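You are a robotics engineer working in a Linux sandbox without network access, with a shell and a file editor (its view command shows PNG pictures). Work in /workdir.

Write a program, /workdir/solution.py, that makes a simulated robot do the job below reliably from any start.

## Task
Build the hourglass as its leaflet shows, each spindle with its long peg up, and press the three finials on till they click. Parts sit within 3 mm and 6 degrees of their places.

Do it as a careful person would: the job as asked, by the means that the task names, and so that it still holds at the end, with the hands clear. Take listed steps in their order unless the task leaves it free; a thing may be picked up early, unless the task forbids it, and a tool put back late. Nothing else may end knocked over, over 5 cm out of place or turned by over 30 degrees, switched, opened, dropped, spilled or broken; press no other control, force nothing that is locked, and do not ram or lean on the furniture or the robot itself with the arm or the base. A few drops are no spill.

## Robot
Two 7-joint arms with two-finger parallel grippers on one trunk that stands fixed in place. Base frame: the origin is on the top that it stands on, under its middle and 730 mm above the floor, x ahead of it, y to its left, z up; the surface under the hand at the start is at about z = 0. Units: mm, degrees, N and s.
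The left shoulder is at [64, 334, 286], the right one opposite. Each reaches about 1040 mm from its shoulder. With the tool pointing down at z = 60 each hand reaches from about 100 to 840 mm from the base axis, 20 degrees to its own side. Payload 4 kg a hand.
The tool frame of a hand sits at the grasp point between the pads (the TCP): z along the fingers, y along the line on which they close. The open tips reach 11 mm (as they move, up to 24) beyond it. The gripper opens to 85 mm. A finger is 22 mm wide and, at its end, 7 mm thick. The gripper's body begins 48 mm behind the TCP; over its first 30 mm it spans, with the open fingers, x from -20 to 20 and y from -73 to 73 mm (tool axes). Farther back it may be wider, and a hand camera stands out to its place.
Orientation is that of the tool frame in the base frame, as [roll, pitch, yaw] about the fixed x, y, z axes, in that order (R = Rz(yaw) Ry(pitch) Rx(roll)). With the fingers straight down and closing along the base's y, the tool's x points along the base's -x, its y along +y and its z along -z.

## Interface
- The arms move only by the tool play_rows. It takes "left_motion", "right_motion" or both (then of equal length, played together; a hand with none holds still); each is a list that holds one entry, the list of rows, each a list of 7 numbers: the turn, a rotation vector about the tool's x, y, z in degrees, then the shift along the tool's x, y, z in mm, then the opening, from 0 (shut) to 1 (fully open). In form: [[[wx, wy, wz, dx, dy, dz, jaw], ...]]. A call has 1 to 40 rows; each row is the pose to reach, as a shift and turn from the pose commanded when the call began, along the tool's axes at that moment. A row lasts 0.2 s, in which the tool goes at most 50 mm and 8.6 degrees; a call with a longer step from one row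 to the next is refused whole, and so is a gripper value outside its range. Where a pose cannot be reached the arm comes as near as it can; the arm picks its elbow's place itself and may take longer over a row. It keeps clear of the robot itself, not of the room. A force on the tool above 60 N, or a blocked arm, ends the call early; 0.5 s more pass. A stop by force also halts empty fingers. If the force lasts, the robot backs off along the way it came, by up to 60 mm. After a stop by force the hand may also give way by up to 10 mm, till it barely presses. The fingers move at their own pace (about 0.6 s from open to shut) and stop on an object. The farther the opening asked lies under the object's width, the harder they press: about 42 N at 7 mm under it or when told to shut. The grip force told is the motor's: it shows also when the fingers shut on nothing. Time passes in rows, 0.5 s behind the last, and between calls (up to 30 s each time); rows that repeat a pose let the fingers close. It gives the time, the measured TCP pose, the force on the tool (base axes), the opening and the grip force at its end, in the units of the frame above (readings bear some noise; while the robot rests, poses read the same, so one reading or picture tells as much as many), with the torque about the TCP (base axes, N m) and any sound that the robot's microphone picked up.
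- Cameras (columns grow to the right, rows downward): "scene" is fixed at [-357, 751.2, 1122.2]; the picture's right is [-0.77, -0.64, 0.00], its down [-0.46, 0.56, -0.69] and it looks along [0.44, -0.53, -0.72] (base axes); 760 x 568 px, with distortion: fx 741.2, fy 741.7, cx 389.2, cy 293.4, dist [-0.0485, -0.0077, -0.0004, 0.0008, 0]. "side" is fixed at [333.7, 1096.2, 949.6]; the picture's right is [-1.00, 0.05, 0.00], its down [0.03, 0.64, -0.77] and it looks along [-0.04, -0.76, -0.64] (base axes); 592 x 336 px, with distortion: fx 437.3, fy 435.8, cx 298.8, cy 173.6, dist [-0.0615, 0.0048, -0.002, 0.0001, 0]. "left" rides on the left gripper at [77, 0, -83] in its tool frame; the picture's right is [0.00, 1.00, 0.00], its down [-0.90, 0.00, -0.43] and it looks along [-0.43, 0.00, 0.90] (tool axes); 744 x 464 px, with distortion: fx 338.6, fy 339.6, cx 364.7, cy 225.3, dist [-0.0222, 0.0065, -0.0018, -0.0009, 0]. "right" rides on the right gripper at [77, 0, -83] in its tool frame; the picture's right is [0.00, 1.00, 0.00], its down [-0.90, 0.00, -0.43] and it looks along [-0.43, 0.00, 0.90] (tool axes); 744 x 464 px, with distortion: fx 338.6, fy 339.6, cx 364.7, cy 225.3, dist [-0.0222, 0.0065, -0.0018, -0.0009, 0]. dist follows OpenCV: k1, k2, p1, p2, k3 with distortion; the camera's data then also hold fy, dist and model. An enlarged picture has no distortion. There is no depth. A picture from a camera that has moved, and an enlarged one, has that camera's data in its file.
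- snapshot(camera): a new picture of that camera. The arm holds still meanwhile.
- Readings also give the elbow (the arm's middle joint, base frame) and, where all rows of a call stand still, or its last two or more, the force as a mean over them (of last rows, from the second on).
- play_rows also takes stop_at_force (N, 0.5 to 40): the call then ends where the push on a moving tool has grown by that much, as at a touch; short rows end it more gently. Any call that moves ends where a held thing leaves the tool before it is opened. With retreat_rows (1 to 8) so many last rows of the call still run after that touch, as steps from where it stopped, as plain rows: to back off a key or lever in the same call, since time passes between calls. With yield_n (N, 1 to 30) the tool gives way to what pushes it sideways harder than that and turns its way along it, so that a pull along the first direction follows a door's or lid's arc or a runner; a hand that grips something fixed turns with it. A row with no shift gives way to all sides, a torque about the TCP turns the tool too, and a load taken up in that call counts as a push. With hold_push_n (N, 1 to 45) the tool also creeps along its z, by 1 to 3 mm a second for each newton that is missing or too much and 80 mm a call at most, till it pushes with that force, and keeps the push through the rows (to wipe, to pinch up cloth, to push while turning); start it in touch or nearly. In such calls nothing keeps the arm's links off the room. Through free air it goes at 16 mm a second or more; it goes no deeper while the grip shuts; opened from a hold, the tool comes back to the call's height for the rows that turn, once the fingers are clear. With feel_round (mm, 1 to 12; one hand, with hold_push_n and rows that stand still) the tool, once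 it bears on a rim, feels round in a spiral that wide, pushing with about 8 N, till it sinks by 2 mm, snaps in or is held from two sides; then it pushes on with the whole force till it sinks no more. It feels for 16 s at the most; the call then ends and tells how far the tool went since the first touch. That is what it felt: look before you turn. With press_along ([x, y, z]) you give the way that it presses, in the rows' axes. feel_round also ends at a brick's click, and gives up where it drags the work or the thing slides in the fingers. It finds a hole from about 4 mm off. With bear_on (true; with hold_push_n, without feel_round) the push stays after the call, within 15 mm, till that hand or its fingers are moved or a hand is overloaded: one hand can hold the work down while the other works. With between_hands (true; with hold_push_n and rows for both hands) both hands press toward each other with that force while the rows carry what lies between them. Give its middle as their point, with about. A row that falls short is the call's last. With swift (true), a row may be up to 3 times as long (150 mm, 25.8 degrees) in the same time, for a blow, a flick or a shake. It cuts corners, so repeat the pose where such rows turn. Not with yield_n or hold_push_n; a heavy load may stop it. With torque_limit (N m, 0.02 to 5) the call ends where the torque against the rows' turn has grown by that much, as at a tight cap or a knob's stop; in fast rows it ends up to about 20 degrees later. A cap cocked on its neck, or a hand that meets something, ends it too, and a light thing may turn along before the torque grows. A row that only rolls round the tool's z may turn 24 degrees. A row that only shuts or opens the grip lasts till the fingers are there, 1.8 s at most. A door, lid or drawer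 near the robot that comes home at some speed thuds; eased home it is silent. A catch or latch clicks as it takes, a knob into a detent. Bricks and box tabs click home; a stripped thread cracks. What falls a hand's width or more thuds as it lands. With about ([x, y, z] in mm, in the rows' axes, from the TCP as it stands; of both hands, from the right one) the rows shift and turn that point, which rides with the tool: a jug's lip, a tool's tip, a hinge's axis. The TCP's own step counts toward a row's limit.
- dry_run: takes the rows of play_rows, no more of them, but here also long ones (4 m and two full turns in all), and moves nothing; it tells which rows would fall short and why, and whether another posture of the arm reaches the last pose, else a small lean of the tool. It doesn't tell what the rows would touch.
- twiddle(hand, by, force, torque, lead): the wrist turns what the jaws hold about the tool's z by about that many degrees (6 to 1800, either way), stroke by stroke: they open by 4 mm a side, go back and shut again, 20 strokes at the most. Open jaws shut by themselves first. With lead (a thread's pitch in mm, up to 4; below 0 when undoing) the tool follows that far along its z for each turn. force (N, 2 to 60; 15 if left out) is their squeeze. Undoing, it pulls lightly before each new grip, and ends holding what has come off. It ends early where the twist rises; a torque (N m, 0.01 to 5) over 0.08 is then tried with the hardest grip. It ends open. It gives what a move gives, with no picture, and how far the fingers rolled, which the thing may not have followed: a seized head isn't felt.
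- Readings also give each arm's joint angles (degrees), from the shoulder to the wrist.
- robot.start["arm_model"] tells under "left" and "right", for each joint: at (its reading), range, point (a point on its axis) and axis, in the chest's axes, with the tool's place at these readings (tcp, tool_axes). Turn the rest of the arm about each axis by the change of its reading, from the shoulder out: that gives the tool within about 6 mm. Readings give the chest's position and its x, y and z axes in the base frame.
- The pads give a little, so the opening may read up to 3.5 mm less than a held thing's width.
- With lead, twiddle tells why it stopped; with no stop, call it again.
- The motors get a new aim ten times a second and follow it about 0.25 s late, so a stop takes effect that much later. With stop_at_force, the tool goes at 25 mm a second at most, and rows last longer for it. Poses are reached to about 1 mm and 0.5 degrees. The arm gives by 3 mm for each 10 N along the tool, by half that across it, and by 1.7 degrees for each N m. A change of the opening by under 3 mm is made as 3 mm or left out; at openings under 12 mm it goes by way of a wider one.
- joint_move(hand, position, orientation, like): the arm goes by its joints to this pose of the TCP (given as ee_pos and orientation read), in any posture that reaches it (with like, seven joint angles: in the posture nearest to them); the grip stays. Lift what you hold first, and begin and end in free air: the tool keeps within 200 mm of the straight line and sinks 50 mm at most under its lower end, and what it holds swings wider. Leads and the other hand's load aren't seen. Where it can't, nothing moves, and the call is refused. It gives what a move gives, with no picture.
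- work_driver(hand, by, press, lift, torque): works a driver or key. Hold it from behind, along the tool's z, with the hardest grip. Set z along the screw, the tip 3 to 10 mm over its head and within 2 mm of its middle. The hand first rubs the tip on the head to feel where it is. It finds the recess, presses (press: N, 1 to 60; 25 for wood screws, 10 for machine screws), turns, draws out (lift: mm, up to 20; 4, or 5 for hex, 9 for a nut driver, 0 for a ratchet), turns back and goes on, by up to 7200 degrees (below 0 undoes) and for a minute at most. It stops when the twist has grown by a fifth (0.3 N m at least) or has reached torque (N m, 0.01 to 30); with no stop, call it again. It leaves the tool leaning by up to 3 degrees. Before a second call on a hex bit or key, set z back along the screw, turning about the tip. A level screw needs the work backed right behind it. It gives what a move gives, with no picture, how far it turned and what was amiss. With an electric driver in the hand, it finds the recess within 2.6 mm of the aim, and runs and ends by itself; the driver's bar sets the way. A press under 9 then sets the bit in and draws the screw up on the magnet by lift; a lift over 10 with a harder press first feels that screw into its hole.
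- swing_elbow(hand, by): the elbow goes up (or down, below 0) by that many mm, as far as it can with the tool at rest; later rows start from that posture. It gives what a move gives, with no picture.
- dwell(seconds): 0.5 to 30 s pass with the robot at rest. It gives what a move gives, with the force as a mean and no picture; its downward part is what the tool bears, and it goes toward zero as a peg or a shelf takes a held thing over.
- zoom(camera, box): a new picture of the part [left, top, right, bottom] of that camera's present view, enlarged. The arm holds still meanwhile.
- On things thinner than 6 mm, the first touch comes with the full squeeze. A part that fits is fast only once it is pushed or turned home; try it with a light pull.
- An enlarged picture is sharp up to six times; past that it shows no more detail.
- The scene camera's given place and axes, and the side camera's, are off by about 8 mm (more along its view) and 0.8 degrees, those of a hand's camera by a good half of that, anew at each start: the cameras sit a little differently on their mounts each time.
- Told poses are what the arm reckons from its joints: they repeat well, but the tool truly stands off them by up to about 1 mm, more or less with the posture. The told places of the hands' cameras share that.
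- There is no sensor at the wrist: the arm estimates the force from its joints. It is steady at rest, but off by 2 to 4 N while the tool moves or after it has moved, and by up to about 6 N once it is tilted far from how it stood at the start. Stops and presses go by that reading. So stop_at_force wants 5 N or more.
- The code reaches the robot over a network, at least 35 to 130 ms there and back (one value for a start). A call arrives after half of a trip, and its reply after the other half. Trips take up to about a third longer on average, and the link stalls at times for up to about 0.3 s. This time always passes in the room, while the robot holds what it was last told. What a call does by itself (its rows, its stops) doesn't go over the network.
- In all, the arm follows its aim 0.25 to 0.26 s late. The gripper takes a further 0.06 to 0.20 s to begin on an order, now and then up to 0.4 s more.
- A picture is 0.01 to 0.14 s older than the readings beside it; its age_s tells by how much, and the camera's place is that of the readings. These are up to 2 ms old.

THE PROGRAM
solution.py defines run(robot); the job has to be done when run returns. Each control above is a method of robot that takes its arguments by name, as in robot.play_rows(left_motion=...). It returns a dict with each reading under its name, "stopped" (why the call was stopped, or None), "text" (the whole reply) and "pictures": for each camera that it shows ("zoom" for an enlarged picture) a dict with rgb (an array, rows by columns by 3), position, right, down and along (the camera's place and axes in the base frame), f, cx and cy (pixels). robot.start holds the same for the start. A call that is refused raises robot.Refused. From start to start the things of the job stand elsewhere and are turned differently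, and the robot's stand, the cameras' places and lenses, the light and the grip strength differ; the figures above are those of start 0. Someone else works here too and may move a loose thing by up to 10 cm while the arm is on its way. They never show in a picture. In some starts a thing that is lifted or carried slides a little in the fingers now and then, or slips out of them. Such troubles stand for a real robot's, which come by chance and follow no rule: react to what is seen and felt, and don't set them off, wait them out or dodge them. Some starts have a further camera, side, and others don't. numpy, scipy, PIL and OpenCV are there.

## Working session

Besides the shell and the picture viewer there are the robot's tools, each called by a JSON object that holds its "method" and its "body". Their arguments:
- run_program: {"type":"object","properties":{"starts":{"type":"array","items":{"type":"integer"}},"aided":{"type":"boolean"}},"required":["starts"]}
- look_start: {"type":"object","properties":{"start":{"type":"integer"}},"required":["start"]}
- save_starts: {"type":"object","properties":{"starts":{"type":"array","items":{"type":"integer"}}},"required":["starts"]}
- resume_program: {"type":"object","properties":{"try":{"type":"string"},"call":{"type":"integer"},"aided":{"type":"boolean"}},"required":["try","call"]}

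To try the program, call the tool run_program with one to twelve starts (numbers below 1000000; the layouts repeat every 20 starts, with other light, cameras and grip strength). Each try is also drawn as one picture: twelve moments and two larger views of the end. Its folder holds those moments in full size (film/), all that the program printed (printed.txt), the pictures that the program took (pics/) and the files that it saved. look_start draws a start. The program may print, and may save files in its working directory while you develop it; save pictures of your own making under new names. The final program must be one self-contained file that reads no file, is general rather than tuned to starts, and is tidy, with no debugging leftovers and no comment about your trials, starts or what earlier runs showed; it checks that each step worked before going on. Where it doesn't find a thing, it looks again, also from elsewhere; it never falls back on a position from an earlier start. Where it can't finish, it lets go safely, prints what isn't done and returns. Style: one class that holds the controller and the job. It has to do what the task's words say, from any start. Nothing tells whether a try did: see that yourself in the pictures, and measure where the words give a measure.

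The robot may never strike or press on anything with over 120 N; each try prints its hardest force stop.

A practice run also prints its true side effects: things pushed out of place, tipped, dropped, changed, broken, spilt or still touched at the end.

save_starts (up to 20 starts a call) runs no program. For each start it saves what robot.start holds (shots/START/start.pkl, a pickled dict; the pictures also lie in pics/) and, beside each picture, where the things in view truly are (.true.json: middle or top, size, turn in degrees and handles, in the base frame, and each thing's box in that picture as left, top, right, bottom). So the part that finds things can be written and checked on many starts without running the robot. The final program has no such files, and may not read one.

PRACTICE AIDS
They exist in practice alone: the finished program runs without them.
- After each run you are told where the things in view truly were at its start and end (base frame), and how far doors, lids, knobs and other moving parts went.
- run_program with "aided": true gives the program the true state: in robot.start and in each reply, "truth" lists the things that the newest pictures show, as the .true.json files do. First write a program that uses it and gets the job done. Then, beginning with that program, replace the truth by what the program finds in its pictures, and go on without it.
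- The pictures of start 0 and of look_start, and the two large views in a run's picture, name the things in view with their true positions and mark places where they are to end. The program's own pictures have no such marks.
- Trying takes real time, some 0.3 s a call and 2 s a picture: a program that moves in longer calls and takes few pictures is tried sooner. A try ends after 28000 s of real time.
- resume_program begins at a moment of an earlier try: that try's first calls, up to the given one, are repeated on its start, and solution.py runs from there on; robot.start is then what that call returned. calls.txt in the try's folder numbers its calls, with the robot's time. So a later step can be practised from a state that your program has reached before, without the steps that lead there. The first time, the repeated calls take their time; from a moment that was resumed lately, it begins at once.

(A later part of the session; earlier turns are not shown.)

```bash
cd /workdir && cat src/22_fit.py src/30_motion.py
```

```text
def visible_edges(view, bodies, screens):
    """The edges of bodies (kind, pose) that neither they nor the screens hide."""
    eye = view.pose[:3, 3]
    shapes = [(shape, pose @ place) for kind, pose in bodies for shape, place in [(kind, np.eye(4))] + DETAILS.get(kind, [])]
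    points, across, outward = (np.concatenate(column) for column in zip(*(edges_of(*shape, eye) for shape in shapes)))
    ways = (points + 0.4 * outward)[:, None] + unit(eye - points)[:, None] * (0.08 * np.arange(3, 50)[:, None] ** 2)
    shown = in_picture(view, project(view, points))
    for kind, pose in bodies + screens:
        shown[shown] = ~within(OPAQUE.get(kind, kind), pose, ways[shown]).any(1)
    for _, pose, size in view.fingers:
        start, ends = ((place - pose[:3, 3]) @ pose[:3, :3] for place in (eye, points))
        shares = (np.array([[[-1]], [[1]]]) * size[:3] - start) / (ends - start + 1e-9)
        shown &= shares.min(0).max(1) > np.minimum(shares.max(0).min(1), 1)
    return points[shown], across[shown]


def nearest_steps(view, points, across, reach):
    """How far across each edge the picture shows a step in shade, and how well that step suits."""
    pixel = np.linalg.norm(points - view.pose[:3, 3], axis=1).mean() / view.lens[0, 0]
    blur = max(pixel, reach / 3, 0.2)
    reach = max(reach, pixel)
    offsets = np.arange(-(count := int(5 * reach / blur) + 6), count + 1) * blur / 2
    along = np.cross(across, unit(points - view.pose[:3, 3]))
    lines = points[:, None] + across[:, None] * offsets[:, None]
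    shades = cv2.blur(view.shades, (size := 2 * int(0.5 * blur / pixel + 0.4) + 1, size))
    samples = sum(cv2.remap(shades, project(view, lines + side * along[:, None]).astype(np.float32), None,
                            cv2.INTER_LINEAR, borderMode=cv2.BORDER_REPLICATE) for side in (-0.5, 0, 0.5)) / 3
    slope = np.linalg.norm(gaussian_filter1d(samples, 1.5, axis=1, order=1) * [6, 6, 4], axis=2)
    before, here, after = slope[:, :-2], slope[:, 1:-1], slope[:, 2:]
    places = offsets[1:-1] + blur / 2 * summit(before, here, after)
    faint = 0.04 + 2 * np.quantile(slope, 0.3)
    suits = (here >= before) * (here > after) * here ** 2 / (here ** 2 + faint ** 2) * np.exp(-(places / reach) ** 2 / 2)
    best = (suits * here ** 0.5).argmax(1)[:, None]
    return np.take_along_axis(places, best, 1)[:, 0], np.take_along_axis(suits, best, 1)[:, 0]


def nudge(frame, twist):
    """The move of a shift and a turn that are given in a frame."""
    return frame @ pose_of(twist[:3], turn(twist[3:])) @ np.linalg.inv(frame)


def leverage(frame, points, across):
    """How far points go across their edges for each shift along, and each turn about, the axes of a frame."""
    return np.c_[across @ frame[:3, :3], np.radians(np.cross(points - frame[:3, 3], across)) @ frame[:3, :3]]


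def fit_bodies(views, bodies, pose, slack, screens=(), reach=3.0, frame=None, camera_slack=(1e-6,) * 6):
    """Moves bodies (kind, place within the pose) as one till their edges lie on those of the views.

    slack: how far they may shift along, and turn about, the axes of the frame (the base's axes at the first body's
    centre, if none is given); camera_slack: the same for the camera on its mount.
    Gives the new pose, the camera's move, and the count and the share of the edges that were found.
    """
    frame = pose_of(centre_of(bodies[0][0], pose @ bodies[0][1])) if frame is None else frame
    twist, spread = np.zeros(12), np.r_[slack, camera_slack]
    for reach in np.r_[np.geomspace(reach, 0.5, 5), 0.5, 0.5]:
        moved, mount, effects, misses, weights = nudge(frame, twist[:6]) @ pose, nudge(np.eye(4), twist[6:]), [], [], []
        for view in views:
            view = SimpleNamespace(**vars(view) | {'pose': view.pose @ mount})
            points, across = visible_edges(view, [(kind, moved @ place) for kind, place in bodies], list(screens))
            if len(points) < 15:
                return SimpleNamespace(pose=pose, mount=np.eye(4), count=0, share=0.0)
            effects.append(np.c_[leverage(frame, points, across), -leverage(view.pose, points, across)])
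            for column, values in zip((misses, weights), nearest_steps(view, points, across, reach)):
                column.append(values)
        effects, misses, weights = np.concatenate(effects) * spread, np.concatenate(misses), np.concatenate(weights)
        weighted = effects.T * weights / reach ** 2
        twist += spread * np.linalg.solve(weighted @ effects + np.eye(12), weighted @ misses - twist / spread)
    return SimpleNamespace(pose=nudge(frame, twist[:6]) @ pose, mount=nudge(np.eye(4), twist[6:]), count=len(weights),
                           share=weights.mean())


def fit_part(views, kind, pose, *arguments, **options):
    """The fit of one part, with the evidence that it is there: above zero, it is."""
    fit = fit_bodies(views, [(kind, np.eye(4))], pose, *arguments, **options)
    fit.kind, fit.evidence = kind, (fit.share - LEAST_SHARE[kind]) * fit.count / len(views)
    return fit


def fit_camera(views, kind, pose):
    """The fit of a camera's move on its mount to views of a part that rests on the table."""
    pose, mount = shifted(pose, UP * (RESTS[kind][0][0] - pose[2, 3])), np.eye(4)
    for reach in (9, 4):
        moved = [SimpleNamespace(**vars(view) | {'pose': view.pose @ mount}) for view in views]
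        pose = turned_to_holes(moved[0], kind, pose) if kind in DISCS and reach < 9 else pose
        fit = fit_part(moved, kind, at_rest(kind, pose), (8, 8, 0.02, 0.02, 0.02, 4), reach=reach, camera_slack=(4, 4, 8, 0.6, 0.6, 0.6))
        pose, mount = fit.pose, mount @ fit.mount
    fit.mount = mount
    return fit


class HourglassBuilder:
    """Finds the parts, moves the arms and puts the hourglass together.

    A move or a check that fails raises RuntimeError; the step is then taken up again from where things stand.
    """

    def __init__(self, robot):
        self.robot = robot
        self.state = dict(robot.start)
        chest = np.array(self.state['chest position'])
        self.arms = {hand: arm_from_model(self.state['arm_model'][hand], chest) for hand in HANDS}
        self.jaw = dict.fromkeys(HANDS, JAW_SPAN)
        self.load = dict.fromkeys(HANDS)
        self.parts, self.serial = [], itertools.count(1)
        self.last_seen, self.clicks = {}, 0
        self.room, self.cradle, self.cloud, self.clutter = [], [], np.zeros((0, 3)), None
        self.mount = {hand: np.linalg.inv(self.tool(hand)) @ camera_pose(robot.start['pictures'][hand]) for hand in HANDS}
        self.random = np.random.default_rng(0)

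    # ------------------------------------------------------------------------------------ readings

    def call(self, control, **arguments):
        """Calls a control of the robot, keeps its readings, and notices clicks and lost parts."""
        reply = getattr(self.robot, control)(**arguments)
        self.state.update(reply)
        self.clicks += bool(re.search('heard:.*(snap|click)', reply['text']))
        for hand, load in self.load.items():
            if load and (self.width(hand) < 4 or f'({hand} hand): the held thing left' in (reply['stopped'] or '')):
                self.load[hand], load.part.pose = None, self.tool(hand) @ load.pose
                self.strike_off(load.part)
                raise RuntimeError(f'the {load.kind} has slipped out of the {hand} hand')
        return reply

    def tool(self, hand):
        rotation = Rotation.from_euler('xyz', self.state[hand + '_orientation'], degrees=True).as_matrix()
        return pose_of(self.state[hand + '_ee_pos'], rotation)

    def posture(self, hand):
        return np.array(self.state[hand + '_joint angles'])

    def width(self, hand):
        return self.state[hand + '_width']

    # --------------------------------------------------------------------------------- bookkeeping

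    def note(self, kind, pose):
        """Enters a part. It gets a place when it is built in."""
        part = SimpleNamespace(kind=kind, name=f'{kind} {next(self.serial)}', pose=pose, place=None, clicked=False)
        self.parts.append(part)
        if kind == 'foot':
            part.place = np.eye(4)
        if kind == 'spindle' and abs(pose[2, 3] - CRADLE_HEIGHT) < 1e-3:
            self.cradle.append(block('cradle', [-25, -68, 0], [25, 68, 17],
                                     pose_of(pose[:3, 3] * [1, 1, 0], axes_from(UP, np.cross(pose[:3, 2], UP)))))
        return part

    def strike_off(self, part):
        self.parts = [other for other in self.parts if other is not part]
        self.last_seen[part.kind] = centre_of(part.kind, part.pose)

    def missing(self):
        return [kind for kind, count in COUNTS.items() if sum(part.kind == kind for part in self.parts) < count]

    def built(self):
        return [part for part in self.parts if part.place is not None]

    def part_at(self, place):
        return next((part for part in self.built() if np.allclose(part.place, place)), None)

    def foot(self):
        return self.part_at(np.eye(4))

    def move_assembly(self, pose):
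        for part in self.built():
            part.pose = pose @ part.place

    # ------------------------------------------------------------------------------- keeping clear

    def trunk(self):
        """The parts of the robot that don't move: the camera stand and the base of each arm."""
        pole = pose_of([10, 0, 85], turn([0, -14, 0]))
        solids = [cylinder('stand', np.eye(4), 50, 0, 70), block('stand', [-105, -28, 55], [86, 28, 102]),
                  cylinder('stand', pole, 26, 0, 650), cylinder('stand', pole, 110, 650, 950)]
        for hand, arm in self.arms.items():
            solids += [cylinder(hand, pose_of(arm.shoulder), *bulk) for bulk in ((50, -286, -70), (64, -70, 50))]
        return solids

    def solids(self):
        """Everything that stands still, as cylinders and blocks."""
        held = [load.part.name for load in self.load.values() if load]
        parts = [cylinder(part.name, part.pose, *bulk) for part in self.parts if part.name not in held
                 for bulk in BULK[part.kind]]
        return [block('table', [-2000, -2000, -100], [2000, 2000, 0])] + self.trunk() + parts + self.cradle + self.room

    def balls(self, hand, postures, opening, load):
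        """The moving part of an arm as balls: centres, radii, and which of them are finger tips or the held part."""
        tools, places, _ = forward(self.arms[hand], postures)
        shoulder, elbow, wrist = places[:, 1, None], places[:, 3, None], places[:, 5, None]
        links = np.concatenate([shoulder + (elbow - shoulder) * np.linspace(0.3, 1, 6)[:, None],
                                elbow + (wrist - elbow) * np.linspace(0.2, 1, 5)[:, None]], 1)
        local, tips = hand_balls(opening or (GRIP[load.kind][0] if load else 0), load)
        centres = np.concatenate([links, local[:, :3] @ tools[:, :3, :3].transpose(0, 2, 1) + tools[:, None, :3, 3]], 1)
        radii = np.r_[50, 50, 50, 52, 56, 58, 54, 48, 44, 48, 52, local[:, 3]]
        return centres, radii, np.r_[np.zeros(links.shape[1], bool), tips]

    def arm_now(self, hand):
        centres, radii, _ = self.balls(hand, self.posture(hand), self.jaw[hand], self.load[hand])
        return centres[0], radii

    def clearance(self, hand, postures, opening, load, touch=(), other=None):
        """The least gap for each posture. Tips may touch the things named; other: balls of the other arm."""
        centres, radii, tips = self.balls(hand, postures, opening, load)
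        least = np.full(len(centres), 200.0)
        for solid in self.solids():
            if not (load and solid[0] == load.part.name):
                some = ~tips if solid[0] in touch else slice(8 if solid[0] == hand else 0, None)
                least = np.minimum(least, (distance_to_solid(centres[:, some], solid) - radii[some]).min(1))
        if self.clutter:
            least = np.minimum(least, (self.clutter.query(centres, distance_upper_bound=110)[0] - radii).min(1))
        own = np.linalg.norm(centres[:, 12:, None] - centres[:, None, :3], axis=3) - radii[12:, None] - radii[:3]
        least = np.minimum(least, own.min((1, 2)))
        if other is not None:
            least = np.minimum(least, gaps_to_balls(centres, radii, *other))
        return least

    # ------------------------------------------------------------------------------------ planning

    def plan(self, hand, strokes, opening, load=None, touch=(), costs=0.0, other=None, least=3.0):
        """Chooses among strokes, each a list of tool poses, and finds the postures for it.

        Returns None if no stroke is both within reach and clear.
        """
        if not len(strokes):
            return None
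        arm, strokes = self.arms[hand], np.array(strokes)
        postures, index = rough_postures(arm, strokes[:, -1])
        keep = joint_room(arm, postures).min(1) > -5
        postures, index = postures[keep], index[keep]
        track, cost = np.zeros((len(index), 0, 7)), (costs + np.zeros(len(strokes)))[index]
        for step in reversed(range(strokes.shape[1])):
            if not len(index):
                return None
            postures, arrived = follow(arm, postures, strokes[index, step])
            track = np.concatenate([postures[:, None], track], 1)
            keep = arrived & (joint_room(arm, postures) > [8, 5, 8, 3, 8, 5, 8]).all(1)
            postures, index, track, cost = postures[keep], index[keep], track[keep], cost[keep]
        if not len(index):
            return None
        cost = cost + np.max([awkwardness(arm, track[:, step]) for step in range(track.shape[1])], 0)
        cost += np.abs(track[:, 0] - self.posture(hand)) @ [0.12, 0.12, 0.12, 0.05, 0.08, 0.08, 0.04]
        cost += np.maximum(620 - forward(arm, track[:, -1])[1][:, 3, 2], 0) / 8
        best = None
        for batch in np.array_split(np.argsort(cost), 1 + len(cost) // 150):
            if best and best.cost < cost[batch[0]]:
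                break
            gaps = self.clearance(hand, track[batch].reshape(-1, 7), opening, load, touch, other).reshape(len(batch), -1)
            total = cost[batch] + 2.5 * np.maximum(30 - gaps.min(1), 0) + 2 * np.maximum(30 - gaps[:, 0], 0)
            total[(gaps.min(1) < least) | (gaps[:, 0] < least + 6)] = np.inf
            pick = np.argmin(total)
            if total[pick] < (best.cost if best else np.inf):
                chosen = batch[pick]
                best = SimpleNamespace(hand=hand, cost=total[pick], poses=strokes[index[chosen]], track=track[chosen],
                                       opening=opening, load=load)
        return best

    def detours(self, hand, start, goal):
        """Stacks of postures to go round by: first straight above the way, then ever farther off it."""
        arm = self.arms[hand]
        line = np.tile(np.linspace(start, goal, 5), (5, 1))
        raised = forward(arm, line)[0]
        raised[:, 2, 3] += np.repeat([30, 60, 100, 150, 220], 5)
        postures, arrived = follow(arm, line, raised, 8)
        yield postures[arrived]
        for spread in (8, 15, 25, 40, 60):
            yield start + (goal - start) * self.random.uniform(0, 1, (120, 1)) + self.random.normal(0, spread, (120, 7))

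    def route(self, hand, goal):
        """Postures that lead to the goal along clear straight lines in joint space, or None."""
        arm, start, other = self.arms[hand], self.posture(hand), self.arm_now(OTHER[hand])

        def gaps(postures):
            return self.clearance(hand, postures, self.jaw[hand], self.load[hand], other=other)

        ends = np.array([start, goal])
        at_ends = gaps(ends)

        def clear(a, b):
            line = np.linspace(a, b, 2 + int(np.abs(b - a) @ [1, 1, 0.8, 0.8, 0.5, 0.5, 0.2] / 3))
            wanted = np.minimum(25, (at_ends - 3 + np.abs(line[:, None] - ends).max(2) / 2).min(1))
            return all((gaps(line[some]) >= wanted[some]).all() for some in (slice(None, None, 6), slice(None)))

        def length(*way):
            return np.linalg.norm(np.diff([start, *way, goal], axis=0) * [1, 1, 1, 1, 0.7, 0.7, 0.3], axis=1).sum()

        if clear(start, goal):
            return [goal]
        leaving, arriving = [], []
        for vias in self.detours(hand, start, goal):
            vias = vias[joint_room(arm, vias).min(1) > 6]
            for via in sorted(vias[gaps(vias) > 30], key=length)[:30] if len(vias) else []:
                leaves, arrives = clear(start, via), clear(via, goal)
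                if leaves and arrives:
                    return [via, goal]
                leaving += [via] * leaves
                arriving += [via] * arrives
            for first, second in sorted(itertools.product(leaving, arriving), key=lambda way: length(*way))[:25]:
                if clear(first, second):
                    return [first, second, goal]
        return None

    # -------------------------------------------------------------------------------------- moving

    def hop(self, hand, goal, depth=0):
        """A straight move in joint space, in pieces so short that the tool hardly leaves its chord."""
        start = self.posture(hand)
        tools = forward(self.arms[hand], np.linspace(start, goal, 11))[0]
        places = tools[:, :3, 3]
        bulge = np.linalg.norm(places - np.linspace(places[0], places[-1], 11), axis=1).max()
        if depth > 3 or (bulge < 90 and places[:, 2].min() > places[[0, -1], 2].min() - 30):
            angles = Rotation.from_matrix(tools[-1, :3, :3]).as_euler('xyz', degrees=True)
            with contextlib.suppress(self.robot.Refused):
                reply = self.call('joint_move', hand=hand, position=places[-1].tolist(), orientation=angles.tolist(),
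                                  like=goal.tolist())
                if reply['stopped']:
                    raise RuntimeError(f'the {hand} arm was {reply["stopped"]}')
                return
            if depth > 2:
                raise RuntimeError(f'the {hand} arm refuses its way')
        self.hop(hand, (start + goal) / 2, depth + 1)
        self.hop(hand, goal, depth + 1)

    def swept_by(self, plan):
        centres, radii, _ = self.balls(plan.hand, plan.track, plan.opening, plan.load)
        return centres.reshape(-1, 3), np.tile(radii, len(centres))

    def in_the_way(self, plan):
        """Whether the other arm stands in the way of a planned stroke."""
        centres, radii = self.arm_now(OTHER[plan.hand])
        return gaps_to_balls(centres[None], radii, *self.swept_by(plan))[0] < 45

    def park(self, hand, keep_off=None):
        """Raises an arm to a resting place on its own side."""
        side = np.sign(self.arms[hand].shoulder[1])
        spots = list(itertools.product((150, 240, 330, 440), side * np.array([100, 200, 300, 430, 580]), (400, 520, 640)))
        poses = [[pose_of(spot, axes_from(-UP, x))] for spot in spots for x in ([1, 0, 0], [0, 1, 0], [0, -1, 0])]
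        costs = np.repeat([abs(abs(y) - 430) / 10 for _, y, _ in spots], 3)
        other = self.arm_now(OTHER[hand])
        if keep_off is not None:
            other = np.r_[other[0], keep_off[0]], np.r_[other[1], keep_off[1] + 25]
        plan = self.plan(hand, poses, self.jaw[hand], self.load[hand], costs=costs, other=other, least=10)
        if not plan:
            raise RuntimeError(f'there is no resting place for the {hand} arm')
        self.travel(plan, make_room=False)

    def travel(self, plan, make_room=True):
        """Brings an arm to the start of a planned stroke; the other arm makes room."""
        hand = plan.hand
        if make_room and self.in_the_way(plan):
            self.park(OTHER[hand], self.swept_by(plan))
        way = self.route(hand, plan.track[0])
        if not way and make_room:
            sweep = np.r_[np.linspace(self.posture(hand), plan.track[0], 6), plan.track]
            self.park(OTHER[hand], self.swept_by(SimpleNamespace(**vars(plan) | {'track': sweep})))
            way = self.route(hand, plan.track[0])
        if not way:
            raise RuntimeError(f'there is no clear way for the {hand} arm')
        for posture in way:
            self.hop(hand, posture)

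    def slide(self, hand, goal=None, pace=30.0, opening=None, wait=0, **options):
        """Moves the tool along a straight line, by pace mm a row, and sets the fingers."""
        if opening is not None:
            self.jaw[hand] = opening
        shift, twist = np.zeros((2, 3)) if goal is None else gap_between(self.tool(hand), goal)
        count = int(np.clip(np.ceil(max(np.linalg.norm(shift) / pace, np.linalg.norm(twist) / 6)), 1, 40 - wait))
        shares = np.minimum(np.arange(1, count + wait + 1) / count, 1)
        rows = [[*(twist * share).tolist(), *(shift * share).tolist(), self.jaw[hand] / JAW_SPAN] for share in shares]
        return self.call('play_rows', **{hand + '_motion': [rows]}, **options)

    def rise(self, hand, by):
        self.slide(hand, shifted(self.tool(hand), UP * by), pace=15)

    def lower(self, hand, goal, above, beyond=0.0):
        """Lines the tool up above a goal and lowers it till it is there or touches. Returns the height left."""
        for pose, pace in ((shifted(goal, UP * above), 5), (shifted(goal, UP * above), 5), (shifted(goal, -UP * beyond), 3)):
            if self.slide(hand, pose, pace, stop_at_force=10)['stopped']:
                break
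        return self.tool(hand)[2, 3] - goal[2, 3]

    def bear_down(self, hand, push, **options):
        down = self.tool(hand)[:3, :3].T @ -UP
        self.slide(hand, wait=4, hold_push_n=push, press_along=down.tolist(), **options)
```

```bash
cd /workdir && cat src/40_look.py
```

```text
    # ------------------------------------------------------------------------------------- looking

    def view(self, hand, bodies=None, margin=12):
        """A new view from a hand's camera; given bodies (kind, pose), an enlarged one of them."""
        if bodies:
            wide, eye = self.robot.start['pictures'][hand], self.tool(hand) @ self.mount[hand]
            size = np.array(np.shape(wide['rgb'])[1::-1])
            points = np.concatenate([carry_over(pose, rings_of(kind)) for kind, pose in bodies])
            pixels = np.clip(project(SimpleNamespace(pose=eye, lens=lens_of(wide)), points), 0, size)
            spare = margin * wide['f'] / np.linalg.norm(points.mean(0) - eye[:3, 3])
            half = size / 2 * np.clip(((np.ptp(pixels, axis=0) + 2 * spare) / size).max(), 0.2, 0.99)
            middle = np.clip((pixels.min(0) + pixels.max(0)) / 2, half, size - half)
            box = np.r_[middle - half, middle + half].astype(int).tolist()
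            view = view_of(self.call('zoom', camera=hand, box=box)['pictures']['zoom'])
        else:
            view = view_of(self.call('snapshot', camera=hand)['pictures'][hand])
        view.hand, view.pose = hand, self.tool(hand) @ self.mount[hand]
        view.fingers = [finger for either in HANDS for finger in finger_blocks(self.tool(either), self.width(either))]
        view.balls = [np.concatenate(column) for column in zip(*map(self.arm_now, HANDS))]
        view.blind = covered_by(view, *view.balls)
        return view

    def in_sight(self, eyes, target):
        """Whether nothing stands between each eye and the target."""
        ways = target + (eyes - target)[:, None] * np.linspace(0.15, 0.9, 30)[:, None]
        clear = np.ones(len(ways), bool)
        for solid in self.solids():
            if solid[0] not in ('table', 'unknown', 'wall'):
                clear &= distance_to_solid(ways, solid).min(1) > 5
        return clear & (self.clutter.query(ways, distance_upper_bound=20)[0].min(1) > 12 if self.clutter else True)

    def watch(self, target, distances, hands, steps=((0, 0, 0),), rolls=range(0, 360, 60), earlier=()):
        """Brings a camera to look down at a target, away from earlier eyes, with room for some steps in its own axes."""
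        ways = [turn([0, 0, bearing]) @ turn([0, lean, 0]) @ UP for lean in (10, 25, 42) for bearing in range(0, 360, 45)]
        eyes = np.array([target + way * distance for way in ways for distance in distances])
        costs = np.array([angle_between(way, UP) / 2 for way in ways for _ in distances])
        costs += 100 * ~self.in_sight(eyes, target) + sum(60 * (np.linalg.norm(eyes - eye, axis=1) < 200) for eye in earlier)
        cameras = [pose_of(eye, axes_from(target - eye, [1, 0, 0]) @ turn([0, 0, roll]) @ turn([-10, 0, 0]))
                   for eye in eyes for roll in rolls]
        plans = [self.plan(hand, [[camera @ pose_of(step) @ np.linalg.inv(self.mount[hand]) for step in steps]
                                  for camera in cameras], JAW_SPAN, costs=np.repeat(costs, len(rolls)), least=10)
                 for hand in hands if not self.load[hand]]
        for plan in sorted(filter(None, plans), key=lambda plan: plan.cost + 40 * self.in_the_way(plan)):
            with contextlib.suppress(RuntimeError):
                self.travel(plan)
                self.slide(plan.hand, opening=JAW_SPAN)
                return plan
        return None

    def scan(self, target, distances, hands=HANDS, earlier=()):
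        """Three views of a target from places close together, or none if no camera gets there."""
        plan = self.watch(target, distances, hands, ((45, 0, 0), (0, 0, 0), (0, 45, 0)), earlier=earlier)
        if not plan:
            return []
        views = [self.view(plan.hand)]
        for pose in plan.poses[1:]:
            self.slide(plan.hand, pose, wait=1)
            views.append(self.view(plan.hand))
        return views

    def recognise(self, views, wanted, slack, near=None):
        """The fits of wanted parts to the views, the best first. slack: how far they may be off a rest, up and in tilt."""
        fits, tried = [], []
        for overlap, kind, pose in sightings(views[0], wanted):
            centre = centre_of(kind, pose)
            if near is not None and np.linalg.norm(centre - near) > 140 or self.behind_clutter(views[0], centre):
                continue
            rivals = [rival for rival in tried if np.linalg.norm(centre_of(*rival[:2]) - centre) < 30]
            if len(rivals) > 7 or any(overlap < earlier - 0.15 or other == kind and abs(place[2, 3] - pose[2, 3]) < 1
                                      and angle_between(place[:3, 2], pose[:3, 2]) < 25 for other, place, earlier in rivals):
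                continue
            tried.append((kind, pose, overlap))
            if kind in DISCS:
                pose = turned_to_holes(views[0], kind, pose)
            fits.append(fit_part(views, kind, pose, (4, 4, *slack, slack[1], 5), self.screens(centre)))
        return sorted((fit for fit in fits if fit.evidence > 0), key=lambda fit: -fit.evidence)

    def screens(self, centre):
        """The built parts that may hide what stands at a place."""
        bodies = [(part.kind, part.pose) for part in self.built()]
        return bodies if len(bodies) > 1 and np.linalg.norm(self.foot().pose[:3, 3] - centre) < 300 else []

    def behind_clutter(self, view, centre):
        """Whether clutter covers a place, so that what seems to stand there is a picture on a leaflet."""
        ways = np.linspace([centre, centre], [view.pose[:3, 3], centre + 300 * UP], 60).reshape(-1, 3)
        return bool(self.clutter) and self.clutter.query(ways[ways[:, 2] > 2 * centre[2] + 22])[0].min(initial=99) < 9

    def note_parts(self, scans, wanted, slack):
        """Enters the missing parts that some scans show."""
        fits = [fit for views in scans for turned in (views, views[::-1]) for fit in self.recognise(turned, wanted, slack)]
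        for fit in sorted(fits, key=lambda fit: -fit.evidence):
            if fit.kind in self.missing() and not any(overlapping(fit, part) for part in self.parts):
                self.note(fit.kind, at_rest(fit.kind, fit.pose))

    # ---------------------------------------------------------------------- finding room and parts

    def fence_in(self):
        """Until the walls are seen, the arms keep within the room that they take up now, high over the table."""
        centres, radii = (np.concatenate(column) for column in zip(*map(self.arm_now, HANDS)))
        self.room = [block('unknown', [-2000, -2000, 0], [2000, 2000, 280])]
        for heading in range(-120, 121, 15):
            reach = (centres @ turn([0, 0, heading])[:, 0] + radii).max()
            self.room.append(block('wall', [reach + 25, -3000, 0], [4000, 3000, 2000], spin(heading)))
        for hand in HANDS:
            tool = self.tool(hand)
            self.slide(hand, shifted(tool, np.r_[-60 * unit(tool[:2, 3]), 20]), opening=JAW_SPAN)
            self.rise(hand, max(330 - tool[2, 3], 0))

    def map_room(self, views):
        """Adds what a scan shows to the cloud of things round about, and finds the walls in it."""
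        points = 10 * np.unique(np.round(stereo_points(views[1], views[::2]) / 10), axis=0)
        centres, radii = views[1].balls
        keep = (np.linalg.norm(points[:, None] - centres, axis=2) - radii).min(1, initial=99) > 30
        for solid in self.trunk():
            keep &= distance_to_solid(points, solid) > 50
        self.cloud = np.unique(np.r_[self.cloud, points[keep & (points[:, 2] > -20)]], axis=0)
        walls = walls_among(self.cloud) if len(self.cloud) > 200 else []
        if any(seen for _, _, seen in walls):
            self.room = [solid for solid in self.room if solid[0] == 'unknown']
            for heading, distance, _ in walls:
                self.room += [block('wall', [distance - 5, -3000, 0], [4000, 3000, 2000], spin(heading)),
                              block('wall', [distance - SILL[0], -3000, SILL[1]], [4000, 3000, SILL[2]], spin(heading))]
        self.sort_cloud()

    def sort_cloud(self):
        """What stands tall in the cloud, other than the parts, is clutter to keep clear of."""
        tall = self.cloud[self.cloud[:, 2] > 40]
        for part in self.parts:
            for bulk in BULK[part.kind]:
                tall = tall[distance_to_solid(tall, cylinder('', part.pose, *bulk)) > 32]
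        if len(tall) > 20:
            self.clutter = cKDTree(tall[cKDTree(tall).query_ball_point(tall, 30, return_length=True) > 12])

    def survey(self):
        """Looks over the whole table from high up, calibrates the cameras, and reads the parts' places anew."""
        self.fence_in()
        usual, scans = {kind: rests[:1] for kind, rests in RESTS.items()}, []
        stations = [(self.tool(hand)[:3, 3] * [1, 1, 0] + [80, 0, 0], [hand]) for hand in HANDS]
        for number, (target, hands) in enumerate(stations + [(np.array([x, y, 0.0]), HANDS) for x, y in STATIONS]):
            if (number < 7 or self.missing()) and (views := self.scan(target, (480, 580, 680), hands)):
                scans.append(views)
                self.map_room(views)
                self.note_parts([views], {kind: usual[kind] for kind in self.missing()}, (4, 0.1))
        self.room = [solid for solid in self.room if solid[0] != 'unknown']
        self.sort_cloud()
        moves = {hand: self.calibrate(hand) for hand in HANDS}
        for view in itertools.chain(*scans):
            view.pose = view.pose @ moves[view.hand]
        self.parts, self.cradle = [], []
        self.note_parts(scans, usual, (0.5, 0.1))
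        self.sort_cloud()

    def calibrate(self, hand):
        """Finds how a camera sits on its mount, from views of one part all round. Returns the camera's move."""
        home = [330, self.arms[hand].shoulder[1] / 2, 0]
        dislike = {'foot': 0, 'top': 0, 'spindle': 250, 'seat': 300, 'finial': 400, 'glass': 600}
        for part in sorted(self.parts, key=lambda part: np.linalg.norm(part.pose[:3, 3] - home) + dislike[part.kind]):
            views = []
            for roll, distance in ((0, 190), (90, 300), (180, 190), (270, 300)):
                if self.watch(centre_of(part.kind, part.pose), (distance, distance + 50), [hand], rolls=(roll - 20, roll, roll + 20)):
                    views.append(self.view(hand, [(part.kind, part.pose)], 25))
            if len(views) > 2:
                fit = max((fit_camera(views, *body) for body in look_alikes(part.kind, part.pose)), key=lambda fit: fit.share)
                if fit.share > 0.6:
                    self.mount[hand] = self.mount[hand] @ fit.mount
                    return fit.mount
        raise RuntimeError(f'the {hand} camera cannot be calibrated')

    def lookouts(self, near):
        """Scans of a place from two sides, then round about it, then over the whole table."""
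        for hand in HANDS:
            self.park(hand)
        near, eyes = near * [1, 1, 0], []
        around = [near + 200 * turn([0, 0, angle])[:, 0] for angle in (0, 180, 60, 240, 120, 300)]
        for number, target in enumerate([near, near, *around, near] + [np.array([x, y, 0.0]) for x, y in STATIONS]):
            if views := self.scan(target, (330, 400, 470) if number < 9 else (450, 550), earlier=eyes):
                eyes.append(views[0].pose[:3, 3])
                yield views

    def search(self, kind, place):
        """Finds a missing part, however it lies. It may also have fallen into its place."""
        for views in self.lookouts(self.last_seen.get(kind, np.array([330.0, 0, 0]))):
            floors = [0] + [part.place[2, 3] + BULK[part.kind][0][2] for part in self.built() if part.kind in DISCS]
            self.note_parts([views], {kind: [(floor + height, tilt) for floor in floors for height, tilt in RESTS[kind]]}, (4, 6))
            if kind in self.missing() and self.foot() and self.in_place(views, kind, place):
                self.note(kind, self.foot().pose @ place).place = place
            if kind not in self.missing():
                return self.sort_cloud()
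        raise RuntimeError(f'a {kind} is nowhere to be seen')

    def find_assembly(self):
        """Finds the foot, with all that is built on it, after it has been moved."""
        disc = max((part for part in self.built() if part.kind in DISCS), key=lambda part: part.place[2, 3])
        bodies = [(part.kind, part.place) for part in self.built()]
        for views in self.lookouts(disc.pose[:3, 3]):
            poses = [fit.pose @ spin(angle) @ np.linalg.inv(disc.place) for angle in (0, 120, 240)
                     for fit in self.recognise(views, {disc.kind: [(disc.place[2, 3], 0)]}, (0.5, 0.1))]
            fits = [fit_bodies(views, bodies, pose, (2, 2, 0.5, 0.1, 0.1, 2)) for pose in poses]
            if fits and (fit := max(fits, key=lambda fit: fit.share)).share > 0.55:
                return self.move_assembly(at_rest('foot', fit.pose))
        raise RuntimeError('the foot is nowhere to be seen')

    # ------------------------------------------------------------------------- measuring close by

    def measure_part(self, hand, part):
        """Measures a loose part below a hand. One that isn't there is struck off."""
        views, centre = [self.view(hand)], centre_of(part.kind, part.pose)
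        rest = part.pose[2, 3], angle_between(part.pose[:3, 2], UP)
        fits = self.recognise(views, {part.kind: [rest]}, (0.3, 0.3), centre)
        fits.append(fit_part(views, part.kind, part.pose, (3, 3, 0.3, 0.3, 0.3, 3), self.screens(centre)))
        fits = [fit for fit in fits if fit.evidence > 0
                and not any(overlapping(fit, other) for other in self.parts if other is not part)]
        if not fits:
            self.strike_off(part)
            raise RuntimeError(f'the {part.kind} is not where it was')
        fit = max(fits, key=lambda fit: fit.share - np.linalg.norm(centre_of(part.kind, fit.pose) - centre) / 1000)
        part.pose = aligned(part.kind, at_rest(part.kind, fit.pose), part.pose)

    def measure_load(self, hand):
        """Measures how a part sits between the fingers: it may have slid or swung."""
        load = self.load[hand]
        views = [self.view(hand, [(load.kind, self.tool(hand) @ load.pose)], 15)]
        tool = self.tool(hand)
        pads = tool @ pose_of([0, 0, tip_reach(GRIP[load.kind][0]) - GRIP[load.kind][2]])
        slack = (1.5, 0.3, 2.5, 0.5, 3, 1 if load.kind == 'top' else 1e-3)

        def fit_after(sag, swing):
            pose = shifted(nudge(pads, [0, 0, 0, 0, swing, 0]) @ tool @ load.pose, -UP * sag)
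            return fit_part(views, load.kind, pose, slack, frame=pads)

        fit = fit_after(0, 0)
        if fit.share < GOOD_SHARE[load.kind]:
            slips = itertools.product((0, 5, 10, 18), (0, 8, -8, 18, -18, 30, -30, 45, -45))
            fit = max(itertools.starmap(fit_after, slips), key=lambda fit: fit.evidence)
        if fit.evidence > 0:
            load.pose = np.linalg.inv(tool) @ fit.pose

    def fit_hosts(self, views, kind, others):
        """The fit of the parts that take a part of this kind. others: further bodies that may hide them."""
        hosts = [(part.kind, part.place) for part in self.built() if part.kind in HOSTS[kind] and part.kind != 'glass']
        others = others + [(part.kind, part.pose) for part in self.built() if part.kind not in HOSTS[kind]]
        return fit_bodies(views, hosts, at_rest('foot', self.foot().pose), (3, 3, 0.5, 0.1, 0.1, 3), others)

    def measure_assembly(self, hand):
        """Measures where the hosts of the held part stand."""
        load = self.load[hand]
        views = [self.view(hand, [(part.kind, part.pose) for part in self.built() if part.kind in HOSTS[load.kind]])]
        fit = self.fit_hosts(views, load.kind, [(load.kind, self.tool(hand) @ load.pose)])
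        if fit.share < 0.5:
            self.find_assembly()
            raise RuntimeError('the foot was not where it had been')
        self.move_assembly(fit.pose)

    def in_place(self, views, kind, place):
        """Whether the views show a part of this kind in its place."""
        hosts = self.fit_hosts(views, kind, [(kind, self.foot().pose @ place)])
        others = [(part.kind, hosts.pose @ part.place) for part in self.built()]
        fit = fit_part(views, kind, hosts.pose @ place, (0.5, 0.5, 3, 2, 2, 1 if kind == 'top' else 1e-3), others, 2)
        off = centre_of(kind, fit.pose) - centre_of(kind, hosts.pose @ place)
        return fit.evidence > 0 and np.linalg.norm(off) < 3 and angle_between(fit.pose[:3, 2], UP) < 5
```

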